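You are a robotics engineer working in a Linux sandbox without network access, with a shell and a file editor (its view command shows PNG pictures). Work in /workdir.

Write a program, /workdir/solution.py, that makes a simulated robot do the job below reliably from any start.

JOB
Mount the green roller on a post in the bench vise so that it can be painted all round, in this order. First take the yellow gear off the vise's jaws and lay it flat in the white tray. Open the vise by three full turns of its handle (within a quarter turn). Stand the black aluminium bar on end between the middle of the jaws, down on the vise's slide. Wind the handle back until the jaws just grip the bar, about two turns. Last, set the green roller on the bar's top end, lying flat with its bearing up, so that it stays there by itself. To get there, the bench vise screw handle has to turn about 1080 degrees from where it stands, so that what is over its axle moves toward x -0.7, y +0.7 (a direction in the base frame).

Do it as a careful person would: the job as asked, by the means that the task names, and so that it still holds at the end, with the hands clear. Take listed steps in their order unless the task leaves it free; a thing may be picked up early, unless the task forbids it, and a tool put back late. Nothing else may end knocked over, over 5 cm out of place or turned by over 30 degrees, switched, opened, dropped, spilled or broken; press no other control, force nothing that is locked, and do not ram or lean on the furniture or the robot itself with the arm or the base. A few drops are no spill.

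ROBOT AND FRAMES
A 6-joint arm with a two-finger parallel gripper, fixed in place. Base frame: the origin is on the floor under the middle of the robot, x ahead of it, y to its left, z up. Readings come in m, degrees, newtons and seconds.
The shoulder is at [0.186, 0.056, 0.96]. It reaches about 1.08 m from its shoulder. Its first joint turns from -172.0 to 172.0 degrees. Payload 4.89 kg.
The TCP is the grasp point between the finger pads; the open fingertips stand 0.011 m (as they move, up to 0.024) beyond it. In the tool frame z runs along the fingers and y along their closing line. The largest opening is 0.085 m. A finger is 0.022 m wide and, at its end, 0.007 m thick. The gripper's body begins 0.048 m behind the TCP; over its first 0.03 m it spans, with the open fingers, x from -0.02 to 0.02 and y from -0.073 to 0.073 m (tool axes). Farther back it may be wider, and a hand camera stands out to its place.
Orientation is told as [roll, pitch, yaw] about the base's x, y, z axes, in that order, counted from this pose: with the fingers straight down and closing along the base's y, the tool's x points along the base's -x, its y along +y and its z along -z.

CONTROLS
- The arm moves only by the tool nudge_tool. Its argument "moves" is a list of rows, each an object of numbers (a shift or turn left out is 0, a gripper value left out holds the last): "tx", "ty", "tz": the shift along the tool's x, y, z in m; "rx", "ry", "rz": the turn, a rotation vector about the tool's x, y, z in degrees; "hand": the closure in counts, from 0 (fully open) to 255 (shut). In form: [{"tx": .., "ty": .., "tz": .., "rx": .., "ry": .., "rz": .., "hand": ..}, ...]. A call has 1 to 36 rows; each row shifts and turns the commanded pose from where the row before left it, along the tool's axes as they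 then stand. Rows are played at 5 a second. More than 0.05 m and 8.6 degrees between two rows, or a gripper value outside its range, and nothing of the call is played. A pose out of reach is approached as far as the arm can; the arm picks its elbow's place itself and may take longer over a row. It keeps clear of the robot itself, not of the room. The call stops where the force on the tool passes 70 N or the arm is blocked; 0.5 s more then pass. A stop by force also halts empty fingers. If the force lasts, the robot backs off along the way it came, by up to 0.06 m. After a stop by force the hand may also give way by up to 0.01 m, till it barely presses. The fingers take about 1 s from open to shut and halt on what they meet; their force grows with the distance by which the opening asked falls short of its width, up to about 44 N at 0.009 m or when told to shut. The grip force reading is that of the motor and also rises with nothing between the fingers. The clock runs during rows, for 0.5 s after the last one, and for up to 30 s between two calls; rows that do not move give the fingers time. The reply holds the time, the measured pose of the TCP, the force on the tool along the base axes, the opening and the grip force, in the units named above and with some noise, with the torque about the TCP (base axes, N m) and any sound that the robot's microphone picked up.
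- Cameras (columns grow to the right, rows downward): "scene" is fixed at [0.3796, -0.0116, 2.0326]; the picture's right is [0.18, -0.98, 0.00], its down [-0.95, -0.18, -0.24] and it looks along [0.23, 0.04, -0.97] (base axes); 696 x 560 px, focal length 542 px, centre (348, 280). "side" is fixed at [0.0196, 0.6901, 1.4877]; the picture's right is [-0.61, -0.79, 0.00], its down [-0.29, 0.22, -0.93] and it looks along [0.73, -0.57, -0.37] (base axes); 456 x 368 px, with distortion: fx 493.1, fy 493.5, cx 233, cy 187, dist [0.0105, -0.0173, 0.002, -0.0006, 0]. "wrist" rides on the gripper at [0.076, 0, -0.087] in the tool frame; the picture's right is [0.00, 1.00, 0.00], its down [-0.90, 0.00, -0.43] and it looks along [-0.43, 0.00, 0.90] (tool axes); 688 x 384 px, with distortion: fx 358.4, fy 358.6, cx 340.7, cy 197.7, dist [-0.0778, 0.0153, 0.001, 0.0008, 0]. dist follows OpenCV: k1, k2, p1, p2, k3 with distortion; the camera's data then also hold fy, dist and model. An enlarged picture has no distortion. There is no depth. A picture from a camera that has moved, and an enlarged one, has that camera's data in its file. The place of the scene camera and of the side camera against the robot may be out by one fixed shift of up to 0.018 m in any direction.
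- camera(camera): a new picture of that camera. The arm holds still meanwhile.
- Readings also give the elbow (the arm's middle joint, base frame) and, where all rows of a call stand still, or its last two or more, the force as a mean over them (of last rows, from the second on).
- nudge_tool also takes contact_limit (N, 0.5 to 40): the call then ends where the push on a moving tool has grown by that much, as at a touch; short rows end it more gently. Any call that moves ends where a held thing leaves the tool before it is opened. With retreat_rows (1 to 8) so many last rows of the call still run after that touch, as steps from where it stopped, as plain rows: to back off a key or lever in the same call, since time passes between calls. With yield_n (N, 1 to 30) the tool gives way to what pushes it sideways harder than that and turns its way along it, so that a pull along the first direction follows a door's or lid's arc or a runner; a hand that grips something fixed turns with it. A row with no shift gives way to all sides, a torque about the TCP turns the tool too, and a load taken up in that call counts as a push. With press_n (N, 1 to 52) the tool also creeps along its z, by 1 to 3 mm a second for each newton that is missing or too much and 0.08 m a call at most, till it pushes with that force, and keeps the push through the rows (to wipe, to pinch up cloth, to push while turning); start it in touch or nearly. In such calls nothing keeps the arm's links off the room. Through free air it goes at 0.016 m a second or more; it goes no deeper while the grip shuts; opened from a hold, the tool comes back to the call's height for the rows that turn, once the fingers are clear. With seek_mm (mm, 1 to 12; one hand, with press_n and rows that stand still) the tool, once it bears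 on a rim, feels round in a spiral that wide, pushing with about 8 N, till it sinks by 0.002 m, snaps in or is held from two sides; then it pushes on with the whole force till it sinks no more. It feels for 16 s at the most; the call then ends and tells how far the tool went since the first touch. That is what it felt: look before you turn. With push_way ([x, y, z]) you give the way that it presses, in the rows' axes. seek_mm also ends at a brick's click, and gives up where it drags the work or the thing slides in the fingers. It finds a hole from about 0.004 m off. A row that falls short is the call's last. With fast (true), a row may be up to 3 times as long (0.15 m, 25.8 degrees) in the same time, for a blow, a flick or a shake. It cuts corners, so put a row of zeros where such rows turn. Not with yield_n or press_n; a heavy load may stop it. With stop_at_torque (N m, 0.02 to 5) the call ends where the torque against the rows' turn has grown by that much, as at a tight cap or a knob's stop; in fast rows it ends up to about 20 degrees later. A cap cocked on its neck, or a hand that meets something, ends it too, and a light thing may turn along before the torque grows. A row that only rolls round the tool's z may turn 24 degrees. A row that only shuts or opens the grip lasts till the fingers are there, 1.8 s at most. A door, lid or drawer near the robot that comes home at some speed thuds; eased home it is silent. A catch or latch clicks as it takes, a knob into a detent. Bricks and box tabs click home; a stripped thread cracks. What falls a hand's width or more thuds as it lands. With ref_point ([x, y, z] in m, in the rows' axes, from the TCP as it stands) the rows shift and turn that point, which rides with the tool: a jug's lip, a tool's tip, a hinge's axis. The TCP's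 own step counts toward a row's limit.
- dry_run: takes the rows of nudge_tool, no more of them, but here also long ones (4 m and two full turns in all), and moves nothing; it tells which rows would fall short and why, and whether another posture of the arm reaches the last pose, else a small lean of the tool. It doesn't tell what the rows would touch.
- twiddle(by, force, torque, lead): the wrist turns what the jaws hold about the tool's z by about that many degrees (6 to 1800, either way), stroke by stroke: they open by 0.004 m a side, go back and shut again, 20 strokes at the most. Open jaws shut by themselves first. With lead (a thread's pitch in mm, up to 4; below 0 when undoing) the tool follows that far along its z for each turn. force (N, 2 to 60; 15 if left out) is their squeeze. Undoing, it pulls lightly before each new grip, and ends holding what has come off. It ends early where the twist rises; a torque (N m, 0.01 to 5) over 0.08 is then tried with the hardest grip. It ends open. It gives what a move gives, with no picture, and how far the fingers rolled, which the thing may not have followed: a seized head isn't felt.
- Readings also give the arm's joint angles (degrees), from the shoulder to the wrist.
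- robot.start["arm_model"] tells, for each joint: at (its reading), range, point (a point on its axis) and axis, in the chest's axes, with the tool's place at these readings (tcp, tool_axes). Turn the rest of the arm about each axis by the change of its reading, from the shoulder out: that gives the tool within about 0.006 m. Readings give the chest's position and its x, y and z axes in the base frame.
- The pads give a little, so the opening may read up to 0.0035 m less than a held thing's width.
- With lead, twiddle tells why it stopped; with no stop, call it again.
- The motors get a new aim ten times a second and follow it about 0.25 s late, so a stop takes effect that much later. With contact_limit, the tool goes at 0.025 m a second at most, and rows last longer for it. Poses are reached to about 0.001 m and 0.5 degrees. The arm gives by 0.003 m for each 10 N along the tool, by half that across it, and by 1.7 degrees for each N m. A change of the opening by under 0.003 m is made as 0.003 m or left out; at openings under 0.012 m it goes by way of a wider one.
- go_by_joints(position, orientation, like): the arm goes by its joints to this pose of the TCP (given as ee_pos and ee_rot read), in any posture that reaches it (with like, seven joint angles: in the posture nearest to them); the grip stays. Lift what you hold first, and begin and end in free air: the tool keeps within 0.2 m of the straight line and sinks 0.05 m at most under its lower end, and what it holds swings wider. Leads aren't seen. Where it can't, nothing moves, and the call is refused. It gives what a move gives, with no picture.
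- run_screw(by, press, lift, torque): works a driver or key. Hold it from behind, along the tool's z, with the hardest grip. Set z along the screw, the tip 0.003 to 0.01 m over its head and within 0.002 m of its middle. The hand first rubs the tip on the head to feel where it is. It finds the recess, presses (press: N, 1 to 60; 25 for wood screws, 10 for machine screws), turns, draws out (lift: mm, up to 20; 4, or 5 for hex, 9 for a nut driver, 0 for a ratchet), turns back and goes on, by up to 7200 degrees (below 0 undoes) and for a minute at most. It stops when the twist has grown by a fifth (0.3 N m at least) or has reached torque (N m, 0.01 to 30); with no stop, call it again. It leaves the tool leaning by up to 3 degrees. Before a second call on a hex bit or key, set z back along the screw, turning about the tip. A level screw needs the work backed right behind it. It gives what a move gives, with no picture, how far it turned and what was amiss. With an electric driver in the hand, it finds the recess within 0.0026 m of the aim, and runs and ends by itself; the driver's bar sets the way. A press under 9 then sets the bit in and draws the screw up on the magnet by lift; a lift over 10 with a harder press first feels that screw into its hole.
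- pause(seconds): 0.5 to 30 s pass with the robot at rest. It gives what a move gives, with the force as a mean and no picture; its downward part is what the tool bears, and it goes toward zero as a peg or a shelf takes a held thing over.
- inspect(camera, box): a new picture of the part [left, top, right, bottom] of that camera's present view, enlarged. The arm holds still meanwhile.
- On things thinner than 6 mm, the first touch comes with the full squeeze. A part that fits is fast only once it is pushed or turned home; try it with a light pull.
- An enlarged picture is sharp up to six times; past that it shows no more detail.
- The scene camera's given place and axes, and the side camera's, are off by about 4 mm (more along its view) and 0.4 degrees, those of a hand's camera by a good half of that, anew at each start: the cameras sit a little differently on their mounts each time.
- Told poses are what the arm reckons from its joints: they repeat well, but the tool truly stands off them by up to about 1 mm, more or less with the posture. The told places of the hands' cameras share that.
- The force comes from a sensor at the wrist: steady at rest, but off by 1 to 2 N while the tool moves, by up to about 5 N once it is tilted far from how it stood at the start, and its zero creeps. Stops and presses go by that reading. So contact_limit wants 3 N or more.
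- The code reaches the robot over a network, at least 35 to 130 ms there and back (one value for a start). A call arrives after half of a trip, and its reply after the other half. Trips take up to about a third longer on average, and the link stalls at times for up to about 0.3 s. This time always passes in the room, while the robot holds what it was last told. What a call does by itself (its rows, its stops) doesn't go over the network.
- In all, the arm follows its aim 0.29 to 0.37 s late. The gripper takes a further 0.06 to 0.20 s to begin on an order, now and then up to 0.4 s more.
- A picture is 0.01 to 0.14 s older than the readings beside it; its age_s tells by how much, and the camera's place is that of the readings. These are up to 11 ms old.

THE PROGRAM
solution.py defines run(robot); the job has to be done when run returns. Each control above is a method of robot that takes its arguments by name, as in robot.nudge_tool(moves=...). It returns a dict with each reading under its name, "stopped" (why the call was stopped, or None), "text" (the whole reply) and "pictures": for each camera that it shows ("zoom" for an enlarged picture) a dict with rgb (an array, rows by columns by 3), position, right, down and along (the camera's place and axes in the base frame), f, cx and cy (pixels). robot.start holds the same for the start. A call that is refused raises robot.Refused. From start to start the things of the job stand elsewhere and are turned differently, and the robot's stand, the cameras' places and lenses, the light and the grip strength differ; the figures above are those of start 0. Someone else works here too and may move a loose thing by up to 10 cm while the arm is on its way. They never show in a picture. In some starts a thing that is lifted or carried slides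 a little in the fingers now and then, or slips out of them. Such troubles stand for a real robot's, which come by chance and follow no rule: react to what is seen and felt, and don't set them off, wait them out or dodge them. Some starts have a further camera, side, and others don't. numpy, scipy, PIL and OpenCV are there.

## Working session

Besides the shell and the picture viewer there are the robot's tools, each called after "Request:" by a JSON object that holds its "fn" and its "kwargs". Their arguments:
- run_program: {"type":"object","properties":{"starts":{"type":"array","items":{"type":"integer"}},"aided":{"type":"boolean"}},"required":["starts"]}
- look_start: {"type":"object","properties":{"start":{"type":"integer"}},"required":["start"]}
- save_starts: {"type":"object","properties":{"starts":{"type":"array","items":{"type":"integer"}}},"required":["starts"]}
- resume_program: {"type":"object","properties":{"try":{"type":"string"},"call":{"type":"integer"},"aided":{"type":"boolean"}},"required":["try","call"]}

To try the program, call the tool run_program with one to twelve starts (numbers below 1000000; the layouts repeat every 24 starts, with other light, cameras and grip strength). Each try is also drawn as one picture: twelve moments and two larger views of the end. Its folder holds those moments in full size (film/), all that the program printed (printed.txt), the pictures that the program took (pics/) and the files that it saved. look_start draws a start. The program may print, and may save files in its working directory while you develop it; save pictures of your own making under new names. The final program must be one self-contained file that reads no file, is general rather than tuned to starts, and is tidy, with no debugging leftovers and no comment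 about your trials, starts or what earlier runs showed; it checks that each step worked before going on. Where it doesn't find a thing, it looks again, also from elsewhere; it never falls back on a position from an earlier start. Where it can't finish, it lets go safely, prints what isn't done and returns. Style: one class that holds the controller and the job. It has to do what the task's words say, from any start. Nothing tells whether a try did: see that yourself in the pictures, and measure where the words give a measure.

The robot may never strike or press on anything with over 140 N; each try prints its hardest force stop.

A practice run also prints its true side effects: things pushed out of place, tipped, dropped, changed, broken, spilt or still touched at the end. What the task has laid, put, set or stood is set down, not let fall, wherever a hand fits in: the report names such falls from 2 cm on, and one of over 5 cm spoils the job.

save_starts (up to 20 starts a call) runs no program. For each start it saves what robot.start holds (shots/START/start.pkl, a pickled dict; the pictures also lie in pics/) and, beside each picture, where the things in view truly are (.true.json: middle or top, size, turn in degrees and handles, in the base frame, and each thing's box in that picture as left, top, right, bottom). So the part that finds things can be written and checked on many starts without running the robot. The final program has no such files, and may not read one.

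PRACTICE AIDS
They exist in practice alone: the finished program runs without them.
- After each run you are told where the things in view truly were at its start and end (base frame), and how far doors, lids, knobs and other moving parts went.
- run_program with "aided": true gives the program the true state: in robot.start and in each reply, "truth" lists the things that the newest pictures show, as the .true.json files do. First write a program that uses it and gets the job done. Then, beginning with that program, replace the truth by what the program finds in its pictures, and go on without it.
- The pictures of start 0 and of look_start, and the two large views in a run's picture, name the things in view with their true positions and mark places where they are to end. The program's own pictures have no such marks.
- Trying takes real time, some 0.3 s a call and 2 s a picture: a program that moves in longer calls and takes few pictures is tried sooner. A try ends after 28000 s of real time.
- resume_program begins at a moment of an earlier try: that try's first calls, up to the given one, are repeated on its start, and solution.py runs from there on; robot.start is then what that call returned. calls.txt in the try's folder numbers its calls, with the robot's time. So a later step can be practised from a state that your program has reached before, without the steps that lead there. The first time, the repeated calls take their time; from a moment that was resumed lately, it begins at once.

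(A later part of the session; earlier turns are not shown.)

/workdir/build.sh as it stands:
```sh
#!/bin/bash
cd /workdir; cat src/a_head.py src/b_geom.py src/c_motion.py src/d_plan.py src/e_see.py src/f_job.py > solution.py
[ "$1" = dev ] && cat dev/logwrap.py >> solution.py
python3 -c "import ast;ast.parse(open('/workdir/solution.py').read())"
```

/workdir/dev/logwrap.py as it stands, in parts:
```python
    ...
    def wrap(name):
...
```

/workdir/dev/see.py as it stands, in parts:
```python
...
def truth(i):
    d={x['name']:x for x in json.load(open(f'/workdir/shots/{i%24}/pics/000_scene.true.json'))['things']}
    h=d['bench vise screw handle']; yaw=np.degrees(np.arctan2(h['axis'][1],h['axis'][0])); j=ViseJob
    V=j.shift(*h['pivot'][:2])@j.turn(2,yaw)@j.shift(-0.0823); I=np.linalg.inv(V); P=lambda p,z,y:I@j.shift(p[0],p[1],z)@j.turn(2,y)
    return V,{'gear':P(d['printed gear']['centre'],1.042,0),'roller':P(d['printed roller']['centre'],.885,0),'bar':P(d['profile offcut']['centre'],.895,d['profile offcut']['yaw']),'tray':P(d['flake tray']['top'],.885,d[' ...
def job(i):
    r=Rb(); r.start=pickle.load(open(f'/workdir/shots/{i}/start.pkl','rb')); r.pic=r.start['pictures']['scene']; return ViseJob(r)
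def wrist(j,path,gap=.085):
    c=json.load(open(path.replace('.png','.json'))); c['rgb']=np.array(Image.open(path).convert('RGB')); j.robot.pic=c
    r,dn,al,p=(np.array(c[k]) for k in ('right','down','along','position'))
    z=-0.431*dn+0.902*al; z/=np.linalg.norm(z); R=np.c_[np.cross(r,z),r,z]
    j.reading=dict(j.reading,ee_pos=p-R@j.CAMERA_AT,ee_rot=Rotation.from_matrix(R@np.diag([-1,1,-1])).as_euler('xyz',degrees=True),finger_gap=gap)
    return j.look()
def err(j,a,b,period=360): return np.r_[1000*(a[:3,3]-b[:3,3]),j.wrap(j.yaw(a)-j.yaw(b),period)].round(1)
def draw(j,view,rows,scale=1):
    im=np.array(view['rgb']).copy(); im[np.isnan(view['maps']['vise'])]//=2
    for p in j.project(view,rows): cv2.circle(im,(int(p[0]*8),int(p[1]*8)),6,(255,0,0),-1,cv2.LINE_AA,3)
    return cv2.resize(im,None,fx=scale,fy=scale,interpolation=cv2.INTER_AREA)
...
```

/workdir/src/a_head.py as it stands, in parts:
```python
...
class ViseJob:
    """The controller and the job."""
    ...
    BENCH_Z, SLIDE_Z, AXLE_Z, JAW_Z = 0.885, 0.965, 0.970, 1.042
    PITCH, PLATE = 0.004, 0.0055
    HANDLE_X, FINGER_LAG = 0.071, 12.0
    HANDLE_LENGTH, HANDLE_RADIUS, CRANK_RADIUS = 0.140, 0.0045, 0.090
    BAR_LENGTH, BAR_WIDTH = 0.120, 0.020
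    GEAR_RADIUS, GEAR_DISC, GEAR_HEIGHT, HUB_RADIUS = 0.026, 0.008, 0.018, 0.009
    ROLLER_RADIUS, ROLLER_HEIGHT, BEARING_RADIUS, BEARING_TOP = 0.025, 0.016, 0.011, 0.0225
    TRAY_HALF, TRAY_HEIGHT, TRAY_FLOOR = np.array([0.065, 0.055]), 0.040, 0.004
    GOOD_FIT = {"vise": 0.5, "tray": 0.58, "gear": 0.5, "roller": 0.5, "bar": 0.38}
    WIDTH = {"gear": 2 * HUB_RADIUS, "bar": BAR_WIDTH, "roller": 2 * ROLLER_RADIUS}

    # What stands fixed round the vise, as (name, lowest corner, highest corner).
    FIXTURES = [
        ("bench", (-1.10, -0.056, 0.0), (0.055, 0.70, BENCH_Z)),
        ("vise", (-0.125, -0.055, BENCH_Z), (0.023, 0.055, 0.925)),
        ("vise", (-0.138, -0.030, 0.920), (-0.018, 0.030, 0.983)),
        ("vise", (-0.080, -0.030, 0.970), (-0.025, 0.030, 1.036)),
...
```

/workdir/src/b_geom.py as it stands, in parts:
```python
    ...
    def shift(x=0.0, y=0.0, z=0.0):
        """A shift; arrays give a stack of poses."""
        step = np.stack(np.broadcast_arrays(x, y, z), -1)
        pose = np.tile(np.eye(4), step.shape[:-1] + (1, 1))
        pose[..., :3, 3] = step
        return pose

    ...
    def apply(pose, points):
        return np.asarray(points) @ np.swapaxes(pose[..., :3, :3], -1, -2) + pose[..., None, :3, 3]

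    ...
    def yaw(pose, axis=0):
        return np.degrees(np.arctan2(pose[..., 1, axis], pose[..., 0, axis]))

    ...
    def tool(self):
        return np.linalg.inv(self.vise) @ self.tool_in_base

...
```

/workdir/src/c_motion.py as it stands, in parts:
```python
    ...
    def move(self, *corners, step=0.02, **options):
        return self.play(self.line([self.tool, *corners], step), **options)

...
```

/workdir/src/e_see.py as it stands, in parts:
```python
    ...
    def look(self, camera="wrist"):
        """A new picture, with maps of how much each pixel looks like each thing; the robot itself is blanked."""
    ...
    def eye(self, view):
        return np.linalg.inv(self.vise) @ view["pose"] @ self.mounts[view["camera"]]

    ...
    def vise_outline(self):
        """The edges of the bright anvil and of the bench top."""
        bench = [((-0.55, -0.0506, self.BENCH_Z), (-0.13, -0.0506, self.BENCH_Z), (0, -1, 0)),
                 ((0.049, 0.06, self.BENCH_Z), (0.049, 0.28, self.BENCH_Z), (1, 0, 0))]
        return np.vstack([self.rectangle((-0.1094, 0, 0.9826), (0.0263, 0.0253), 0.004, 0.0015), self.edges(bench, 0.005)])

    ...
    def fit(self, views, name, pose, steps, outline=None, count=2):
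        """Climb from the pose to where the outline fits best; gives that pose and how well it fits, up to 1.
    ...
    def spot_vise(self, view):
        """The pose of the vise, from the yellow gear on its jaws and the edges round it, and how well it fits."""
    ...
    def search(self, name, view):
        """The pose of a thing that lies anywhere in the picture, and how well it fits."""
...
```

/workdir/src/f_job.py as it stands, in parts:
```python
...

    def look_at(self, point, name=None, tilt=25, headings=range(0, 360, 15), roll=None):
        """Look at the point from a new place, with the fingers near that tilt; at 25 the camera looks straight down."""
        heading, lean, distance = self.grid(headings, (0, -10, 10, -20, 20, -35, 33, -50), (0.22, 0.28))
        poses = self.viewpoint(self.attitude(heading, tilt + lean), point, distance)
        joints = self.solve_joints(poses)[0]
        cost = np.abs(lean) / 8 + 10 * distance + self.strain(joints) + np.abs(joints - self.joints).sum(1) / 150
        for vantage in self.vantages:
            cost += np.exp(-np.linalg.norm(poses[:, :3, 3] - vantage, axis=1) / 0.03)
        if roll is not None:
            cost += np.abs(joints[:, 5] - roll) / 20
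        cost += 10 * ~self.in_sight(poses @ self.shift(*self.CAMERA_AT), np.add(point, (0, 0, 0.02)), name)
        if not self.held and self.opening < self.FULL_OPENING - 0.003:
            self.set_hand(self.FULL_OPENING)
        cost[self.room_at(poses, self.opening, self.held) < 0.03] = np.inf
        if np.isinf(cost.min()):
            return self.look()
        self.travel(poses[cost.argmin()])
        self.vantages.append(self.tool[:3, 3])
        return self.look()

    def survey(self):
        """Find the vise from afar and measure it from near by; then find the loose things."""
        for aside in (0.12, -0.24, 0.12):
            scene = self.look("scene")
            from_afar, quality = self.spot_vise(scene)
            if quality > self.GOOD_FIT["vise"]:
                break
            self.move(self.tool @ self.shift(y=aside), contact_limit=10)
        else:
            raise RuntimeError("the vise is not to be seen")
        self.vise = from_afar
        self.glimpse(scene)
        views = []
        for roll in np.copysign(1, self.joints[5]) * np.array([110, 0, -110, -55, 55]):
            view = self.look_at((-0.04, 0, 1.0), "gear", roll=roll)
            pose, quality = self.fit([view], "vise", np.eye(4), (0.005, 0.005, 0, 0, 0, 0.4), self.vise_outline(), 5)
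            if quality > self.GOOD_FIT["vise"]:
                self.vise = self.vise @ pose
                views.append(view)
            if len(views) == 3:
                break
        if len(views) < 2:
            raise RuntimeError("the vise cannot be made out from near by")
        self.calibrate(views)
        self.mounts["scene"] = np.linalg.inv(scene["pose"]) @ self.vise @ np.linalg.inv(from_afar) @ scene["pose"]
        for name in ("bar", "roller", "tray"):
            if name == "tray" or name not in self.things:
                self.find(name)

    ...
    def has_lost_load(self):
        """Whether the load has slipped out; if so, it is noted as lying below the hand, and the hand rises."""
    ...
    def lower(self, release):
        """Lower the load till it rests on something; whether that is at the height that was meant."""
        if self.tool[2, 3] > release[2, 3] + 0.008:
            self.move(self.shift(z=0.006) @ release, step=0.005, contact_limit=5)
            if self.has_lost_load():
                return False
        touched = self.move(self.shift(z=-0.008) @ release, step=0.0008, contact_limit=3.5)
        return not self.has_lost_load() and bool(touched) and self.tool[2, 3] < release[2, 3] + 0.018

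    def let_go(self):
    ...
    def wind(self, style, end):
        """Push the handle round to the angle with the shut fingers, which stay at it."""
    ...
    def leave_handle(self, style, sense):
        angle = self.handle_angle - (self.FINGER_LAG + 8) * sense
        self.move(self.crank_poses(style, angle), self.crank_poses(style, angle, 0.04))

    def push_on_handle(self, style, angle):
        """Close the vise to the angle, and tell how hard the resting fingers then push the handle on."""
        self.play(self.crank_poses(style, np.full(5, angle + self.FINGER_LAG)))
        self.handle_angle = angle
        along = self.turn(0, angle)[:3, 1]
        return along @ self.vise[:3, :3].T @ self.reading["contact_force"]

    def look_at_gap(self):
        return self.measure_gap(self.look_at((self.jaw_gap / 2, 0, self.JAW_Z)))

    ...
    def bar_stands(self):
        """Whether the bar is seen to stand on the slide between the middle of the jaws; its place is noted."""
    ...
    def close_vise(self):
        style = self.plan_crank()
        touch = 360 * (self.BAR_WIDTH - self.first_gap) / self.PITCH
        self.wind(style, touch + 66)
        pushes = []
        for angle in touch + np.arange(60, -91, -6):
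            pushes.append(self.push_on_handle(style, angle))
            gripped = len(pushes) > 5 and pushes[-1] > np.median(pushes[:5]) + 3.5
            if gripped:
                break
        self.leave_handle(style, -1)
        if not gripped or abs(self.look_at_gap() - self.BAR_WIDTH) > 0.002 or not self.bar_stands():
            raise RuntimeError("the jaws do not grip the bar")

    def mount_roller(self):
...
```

```bash
cd /workdir && cat $(ls -d runs/*_start0 | tail -1)/log.txt | cut -c1-190
```

```text
 #1 [0] spot_vise -> (P[597.4 -91.2   0. ] y-134 t0.0, 0.8078)  (0.9s)
 #1 [0] search tray -> (P[-605.7    8.3  885. ] y-1 t0.0, 0.8031)  (3.6s)
 #1 [0] search gear -> (P[   2.1    5.2 1042. ] y0 t0.0, 0.9475)  (0.1s)
 #1 [0] search roller -> (P[-487.7    4.8  885. ] y0 t0.0, 0.9515)  (0.1s)
 #1 [0] search bar -> (P[-368.6  -10.3  895. ] y153 t0.0, 0.6042)  (1.2s)
 #3 [10] look_at (-0.04, 0, 1) gear -> wrist tool P[ -55.3  -25.9 1108.4] y60 t25.0 (0.1s)
 #5 [15] look_at (-0.04, 0, 1) gear -> wrist tool P[ -55.2   26.5 1109.6] y-60 t25.1 (0.1s)
 #7 [21] look_at (-0.04, 0, 1) gear -> wrist tool P[  -9.7   -0.1 1109. ] y-180 t25.4 (0.1s)
 #9 [24] look_at (-0.04, 0, 1) gear -> wrist tool P[ -18.7   21.1 1108.3] y-135 t24.7 (0.1s)
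 #9 [24] calibrate -> 0.4247 vise P[613.5 -84.7   0. ] y-136 t0.0 -135.60 mount (array([-0.0003, -0.0016, -0.0019]), array([-0.2061, -0.1347, -0.079 ])) (1.7s)
   #11 [31] look_at [-0.6057  0.0083  0.885 ] tray -> wrist tool P[-550.2   -5.4 1047.1] y165 t34.9 (0.1s)
   #11 [31] search tray -> (P[-606.7    5.7  885. ] y0 t0.0, 0.98)  (1.5s)
 #11 [31] find tray -> P[-606.7    5.7  885. ] y0 t0.0  (1.5s)
     #13 [37] look_at [0.0021 0.0052 1.042 ] gear -> wrist tool P[  24.3  -17.1 1149.6] y135 t25.0 (0.1s)
     #13 [37] search gear -> (P[   3.     4.9 1042. ] y0 t0.0, 0.8928)  (0.1s)
   #13 [37] find gear -> P[   3.     4.9 1042. ] y0 t0.0  (0.1s)
   #13 [37] plan_transfer gear -> (P[  10.     4.9 1076.8] y180 t35.0, arr(33, 4, 4), P[-586.3   -3.7  923.8] y172 t35.0, True)  (0.7s)
     #16 [42] refine gear P[   3.     4.9 1042. ] y0 t0.0 -> (P[   3.     4.9 1042. ] y0 t0.0, 0.8678)  (0.0s)
   #16 [42] has_moved gear -> False  (0.1s)
 #18 [46] take gear -> (arr(33, 4, 4), P[-586.3   -3.7  923.8] y172 t35.0, True) grip [-14.3  -0.   32.5] load P[   3.8    5.3 1042.8] y-0 t0.2 gap 0.0179 44.2N (0.9s)
     #21 [55] refine tray P[-606.7    5.7  885. ] y0 t0.0 -> (P[-607.3    5.4  885. ] y1 t0.0, 0.946)  (0.0s)
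   #21 [55] has_moved tray -> False  (0.0s)
     #23 STOP stopped in row 12: the force on the tool changed by as much as was ask [-0.1 -1.7  0.5] 0.0179
   #23 [61] lower P[-586.3   -3.7  923.8] y172 t35.0 -> True dz 0.9 (0.0s)
 #25 [64] deliver -> True  (0.1s)
   #28 [68] look_at [-0.5929 -0.0021  0.8899] gear -> wrist tool P[-546.1  -15.3  992.4] y165 t35.3 (0.1s)
   #28 [68] search gear -> (P[-592.4   -2.7  889. ] y0 t0.0, 0.9512)  (0.1s)
 #28 [68] find gear -> P[-592.4   -2.7  889. ] y0 t0.0  (0.2s)
 #28 [68] plan_crank -> [ 8  0 76  0]  (0.2s)
   #30 [73] look_at (0.008, 0, 1.042) -> wrist tool P[  28.2  -19.8 1212.5] y135 t25.1 (0.1s)
 #30 [73] look_at_gap -> 0.0173  (0.1s)
 #37 [109] wind -> None  (0.4s)
   #41 [116] look_at (0.014, 0, 1.042) -> wrist tool P[  34.3   20.2 1151.4] y-135 t24.6 (0.3s)
 #41 [116] look_at_gap -> 0.0292  (0.3s)
     #43 [120] look_at [-0.3686 -0.0103  0.895 ] bar -> wrist tool P[-352.7   14.5 1004.7] y-120 t25.2 (0.1s)
     #43 [120] search bar -> (P[-367.9  -12.8  895. ] y153 t0.0, 0.9167)  (0.9s)
   #43 [120] find bar -> P[-367.9  -12.8  895. ] y153 t0.0  (1.0s)
   #43 [120] plan_transfer bar -> (P[-326.8  -33.3  913.1] y153 t20.0, arr(37, 4, 4), P[  14.   -18.1 1070.9] y-90 t70.0, True)  (0.1s)
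     #46 [126] refine bar P[-367.9  -12.8  895. ] y153 t0.0 -> (P[-334.2  -37.5  895. ] y141 t0.0, 0.01972)  (0.3s)
   #46 [126] has_moved bar -> True  (0.3s)
     #49 [130] look_at [-0.3679 -0.0128  0.895 ] bar -> wrist tool P[-338.3  -20.6 1003.7] y165 t25.1 (0.1s)
     #49 [130] search bar -> (P[-303.9    6.9  895. ] y149 t0.0, 0.9052)  (1.1s)
     #51 [132] look_at [-0.3039  0.0069  0.895 ] bar -> wrist tool P[-275.4   -1.7 1003.5] y165 t24.9 (0.1s)
     #51 [132] search bar -> (P[-304.     6.9  895. ] y149 t0.0, 0.9244)  (1.0s)
   #51 [132] find bar -> P[-304.     6.9  895. ] y149 t0.0  (2.2s)
   #51 [132] plan_transfer bar -> (P[-266.3  -15.6  912.3] y149 t10.0, arr(38, 4, 4), P[  14.   -17.3 1068.9] y-90 t80.0, True)  (0.2s)
     #54 [137] refine bar P[-304.     6.9  895. ] y149 t0.0 -> (P[-304.2    7.   895. ] y149 t0.0, 0.952)  (0.3s)
   #54 [137] has_moved bar -> False  (0.3s)
 #56 [142] take bar -> (arr(38, 4, 4), P[  14.   -17.3 1068.9] y-90 t80.0, True) grip [40.3  0.  24.6] load P[-303.8    5.8  895.1] y149 t0.2 gap 0.0200 43.9N (4.1s)
   #60 [152] has_slid -> True grip [39.7  0.  26.8] load P[  13.8    2.2 1120.8] y88 t88.2 gap 0.0200 44.0N (0.1s)
   #60 [152] plan_release -> (arr(7, 4, 4), P[  14.   -18.2 1069.3] y-90 t78.3)  (0.0s)
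   #63 [155] has_slid -> False grip [39.7  0.  26.8] load P[  14.    -0.1 1118.8] y-115 t89.8 gap 0.0200 43.9N (0.1s)
     #65 STOP stopped in row 5: the force on the tool changed by as much as was aske [-0.4  1.4  6.1] 0.02
   #65 [162] lower P[  14.   -18.2 1069.3] y-90 t78.3 -> True dz 5.1 (0.0s)
   #66 [162] has_slid -> False grip [39.7  0.  26.8] load P[  14.2   -0.4 1030.2] y70 t89.7 gap 0.0200 43.6N (0.1s)
 #68 [165] deliver -> True  (0.4s)
   #71 [170] look_at (0.014, 0, 1.042) bar -30 (82, 90, 98, 262, 270, 278) -> wrist tool P[   4.   -71.1 1128.7] y-98 t29.8 (0.1s)
 #71 [170] bar_stands -> True post [ 0.0143 -0.0002  1.085 ] (0.2s)
 #71 [170] plan_crank -> [ 8  0 76  0]  (0.1s)
 #77 [199] wind -> None  (0.3s)
 #78 [201] push_on_handle -> 0.8197  (0.0s)
 #79 [203] push_on_handle -> 0.5948  (0.0s)
 #80 [205] push_on_handle -> 0.03686  (0.0s)
 #81 [207] push_on_handle -> 0.4325  (0.0s)
 #82 [208] push_on_handle -> 1.168  (0.0s)
 #83 [210] push_on_handle -> 0.5947  (0.0s)
 #84 [212] push_on_handle -> 0.7861  (0.0s)
 #85 [214] push_on_handle -> 0.653  (0.0s)
 #86 [216] push_on_handle -> 2.225  (0.0s)
 #87 [217] push_on_handle -> 2.252  (0.0s)
 #88 [219] push_on_handle -> 2.713  (0.0s)
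 #89 [221] push_on_handle -> 4.08  (0.0s)
 #90 [223] push_on_handle -> 2.054  (0.0s)
 #91 [224] push_on_handle -> 4.035  (0.0s)
 #92 [226] push_on_handle -> 3.944  (0.0s)
 #93 [228] push_on_handle -> 4.288  (0.0s)
   #97 [236] look_at (0.009833, 0, 1.042) -> wrist tool P[  17.1   28.5 1211.2] y-105 t24.5 (0.3s)
 #97 [236] look_at_gap -> 0.0215  (0.3s)
   #99 [239] look_at (0.009833, 0, 1.042) bar -30 (82, 90, 98, 262, 270, 278) -> wrist tool P[  -6.3 -120.5 1163.7] y-98 t29.4 (0.1s)
 #99 [239] bar_stands -> True post [0.0105 0.0001 1.085 ] (0.1s)
     #101 [243] look_at [-0.4877  0.0048  0.885 ] roller -> wrist tool P[-457.3    4.6  993.4] y180 t24.8 (0.0s)
     #101 [243] search roller -> (P[-487.1    1.3  885. ] y0 t0.0, 0.964)  (0.0s)
   #101 [243] find roller -> P[-487.1    1.3  885. ] y0 t0.0  (0.1s)
   #101 [243] plan_transfer roller -> (P[-485.9    0.6  908.8] y-30 t10.0, arr(29, 4, 4), P[  10.5   -1.2 1108.8] y-90 t10.0, True)  (0.5s)
     #104 [250] refine roller P[-487.1    1.3  885. ] y0 t0.0 -> (P[-486.4    0.6  885. ] y0 t0.0, 0.959)  (0.0s)
   #104 [250] has_moved roller -> False  (0.1s)
 #106 [254] take roller -> (arr(29, 4, 4), P[  10.5   -1.2 1108.8] y-90 t10.0, True) grip [ 2.8 -0.  23.7] load P[-487.2    1.6  885. ] y150 t0.3 gap 0.0501 42.7N (0.7s)
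   #109 [262] has_slid -> False grip [ 2.8 -0.  23.7] load P[  10.3   -2.1 1101.4] y90 t0.3 gap 0.0501 42.8N (0.1s)
     #111 STOP stopped in row 13: the force on the tool changed by as much as was ask [ 0.3 -0.2  1.6] 0.0501
   #111 [266] lower P[  10.5   -1.2 1108.8] y-90 t10.0 -> True dz -0.0 (0.0s)
 #113 [270] deliver -> True  (0.1s)
   #116 [274] look_at [ 0.0107 -0.0003  1.085 ] roller -> wrist tool P[  40.     8.1 1193.9] y-165 t25.0 (0.1s)
   #116 [274] search roller -> (P[   9.9   -1.4 1085. ] y0 t0.0, 0.964)  (0.1s)
 #116 [274] find roller -> P[   9.9   -1.4 1085. ] y0 t0.0  (0.2s)
```

View /workdir/runs/014_start0/film.png

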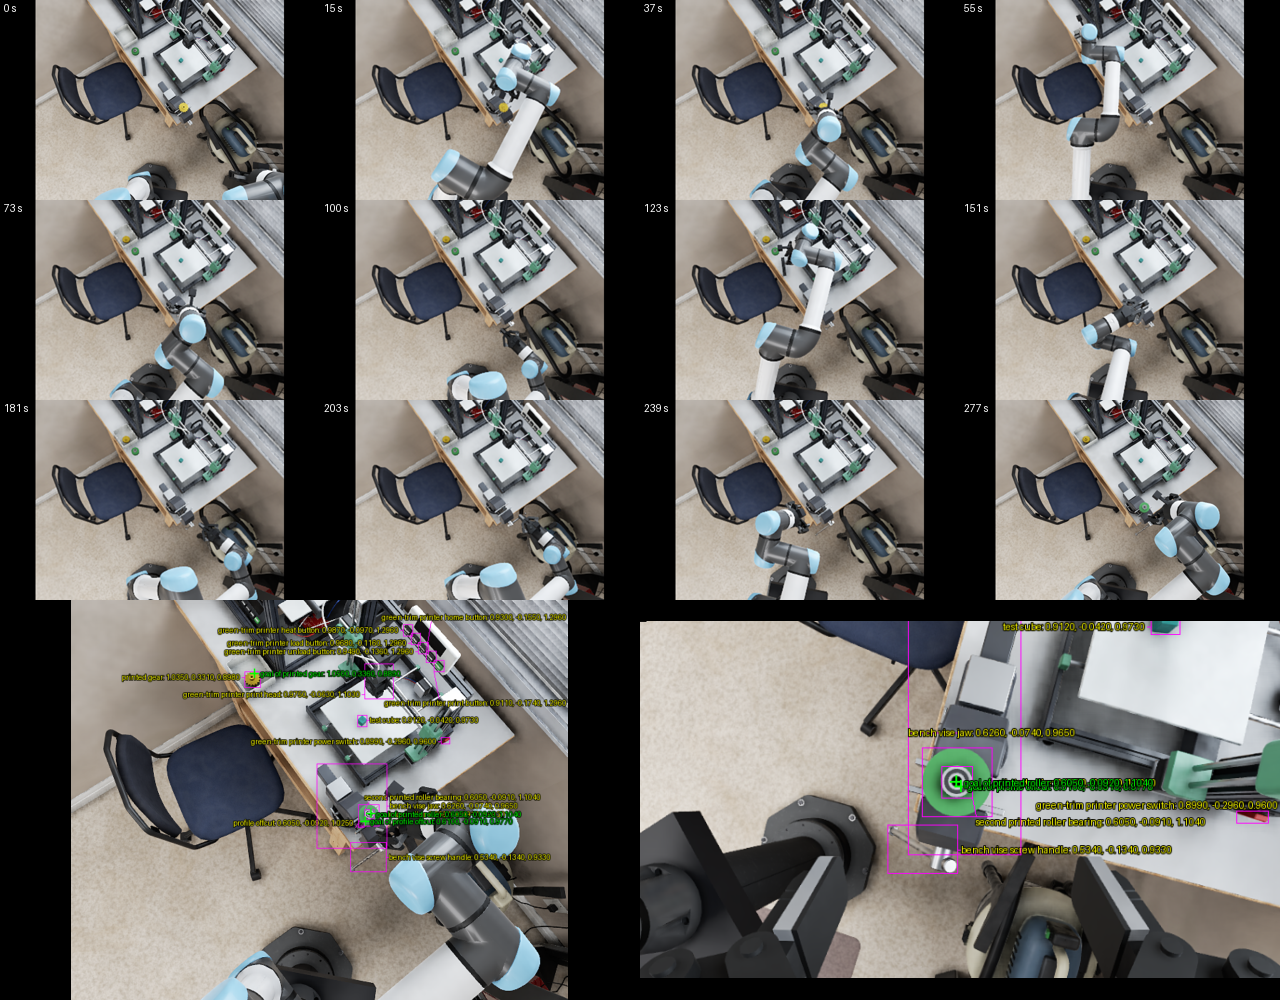

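```bash
cd /workdir && cat > dev/t.py <<'E'
import sys; sys.path.insert(0,'/workdir/dev')
from see import *
run='runs/014_start0'; j=job(0); T,th=truth(0); print(T[:3,3],j.yaw(T)); V,q=j.spot_vise(j.look('scene')); j.vise=V; j.things={'gear':th['gear']}
fs=sorted(glob.glob(run+'/pics/*_wrist.png')); ims=[]
for f in fs[1:5]:
    v=wrist(j,f); P,q=j.fit([v],'vise',np.eye(4),(.005,.005,0,0,0,.4),j.vise_outline(),5); print(err(j,j.vise@P,T),q)
    ims.append(draw(j,v,j.apply(P,j.vise_outline()[:,:3]),.7))
    if q>.5: j.vise=j.vise@P
Image.fromarray(np.vstack([np.hstack(ims[:2]),np.hstack(ims[2:])])).save('v/a.png')
E
python3 dev/t.py
```

```text
[ 0.6142 -0.0858  0.    ] -135.0
[-1.9  0.4  0.  -0.4] 0.40667322278022766
[ 0.7 -0.7  0.   0.9] 0.6153891682624817
[-0.6 -1.2  0.  -0.4] 0.6180872235979352
[ 1.8 -2.5  0.   1.2] 0.5984986109763198
```

View /workdir/v/a.png

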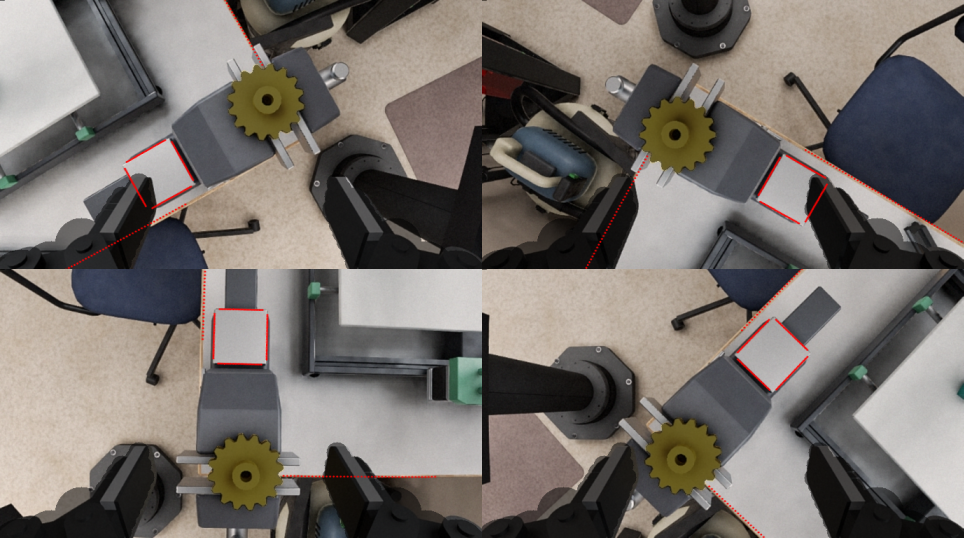

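```bash
cd /workdir && python3 - <<'E'
s=open('src/f_job.py').read()
s=s.replace("headings=range(0, 360, 15), roll=None):","headings=range(0, 360, 15), distance=0.22, roll=None):")
s=s.replace("-35, 33, -50), (0.22, 0.28))","-35, 33, -50), (distance, distance + 0.06))")
s=s.replace('''self.look_at((-0.04, 0, 1.0), "gear", roll=roll)''','''self.look_at((-0.05, 0, 1.0), "gear", 15, distance=0.29, roll=roll)''')
s=s.replace('''        touched = self.move(self.shift(z=-0.008) @ release, step=0.0008, contact_limit=3.5)
        return not self.has_lost_load() and bool(touched) and self.tool[2, 3] < release[2, 3] + 0.018
''','''        height = np.inf
        for _ in range(8):
            touched = self.move(self.shift(z=-0.008) @ release, step=0.0008, contact_limit=3.5)
            if self.has_lost_load() or not touched:
                return False
            before, height = height, self.tool[2, 3] - release[2, 3]
            if height < 0.001 or before - height < 0.0008:
                return height < 0.018
        return False
''')
s=s.replace('''        self.wind(style, touch + 66)
        pushes = []
        for angle in touch + np.arange(60, -91, -6):
            pushes.append(self.push_on_handle(style, angle))
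            gripped = len(pushes) > 5 and pushes[-1] > np.median(pushes[:5]) + 3.5
            if gripped:
                break
        self.leave_handle(style, -1)
        if not gripped or abs(self.look_at_gap() - self.BAR_WIDTH) > 0.002 or not self.bar_stands():
''','''        self.wind(style, touch + 66)
        idle = np.median([self.push_on_handle(style, touch + ahead) for ahead in (60, 52, 44, 36, 28)])
        pushes = [0.0, 0.0]
        for ahead in range(20, -101, -6):
            pushes.append(self.push_on_handle(style, touch + ahead) - idle)
            gripped = pushes[-1] > 7 or (ahead < -24 and np.mean(pushes[-3:]) > 2)
            if gripped:
                break
        self.leave_handle(style, -1)
        if not gripped or not self.bar_stands():
''')
open('src/f_job.py','w').write(s)
s=open('src/a_head.py').read()
s=s.replace('"vise": 0.5,','"vise": 0.42,')
open('src/a_head.py','w').write(s)
E
cat > dev/brief.py <<'E'
import sys,re,glob
sys.path.insert(0,'/workdir/dev')
from see import *
for run in sorted(glob.glob(f'/workdir/runs/{sys.argv[1]}_start*'),key=lambda r:int(r.split('start')[1])):
    i=int(run.split('start')[1]); L=open(run+'/log.txt').read().split('\n'); T=truth(i)[0]; out=[f'== {i}']
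    push=[]
    for l in L:
        m=re.search(r'calibrate -> (\S+) vise P\[\s*(\S+)\s+(\S+).*t0.0 (\S+)',l)
        if m: out.append(f"cal {float(m[1]):.2f} err {float(m[2])-1000*T[0,3]:.1f},{float(m[3])-1000*T[1,3]:.1f},{ViseJob.wrap(float(m[4])-ViseJob.yaw(T)):.1f}")
        m=re.search(r'push_on_handle -> (\S+)',l)
        if m: push.append(float(m[1]))
        m=re.search(r'look_at_gap -> (\S+)',l)
        if m: out.append(f'gap{1000*float(m[1]):.1f}')
        m=re.search(r'has_moved (\w+) -> True',l)
        if m: out.append('MOVED-'+m[1])
        if 'has_slid -> True' in l: out.append('slid')
        m=re.search(r'#(\d+).*has_lost_load -> True',l)
        if m: out.append('LOST#'+m[1])
        m=re.search(r'lower .*-> (\w+) dz (\S+)',l)
        if m: out.append(f'dz{m[2]}'+('' if m[1]=='True' else '!'))
        m=re.search(r'take (\w+) ->',l)
        if m: out.append('|'+m[1])
        if 'STOP' in l and 'changed by as much' not in l and 'left the tool' not in l: out.append('['+l.strip()[:70]+']')
        if 'bar_stands -> False' in l: out.append('NOTSTANDING')
    print(*out, '\n     push',*np.round(push,1))
E
./build.sh dev
```

```text
(no output)
```

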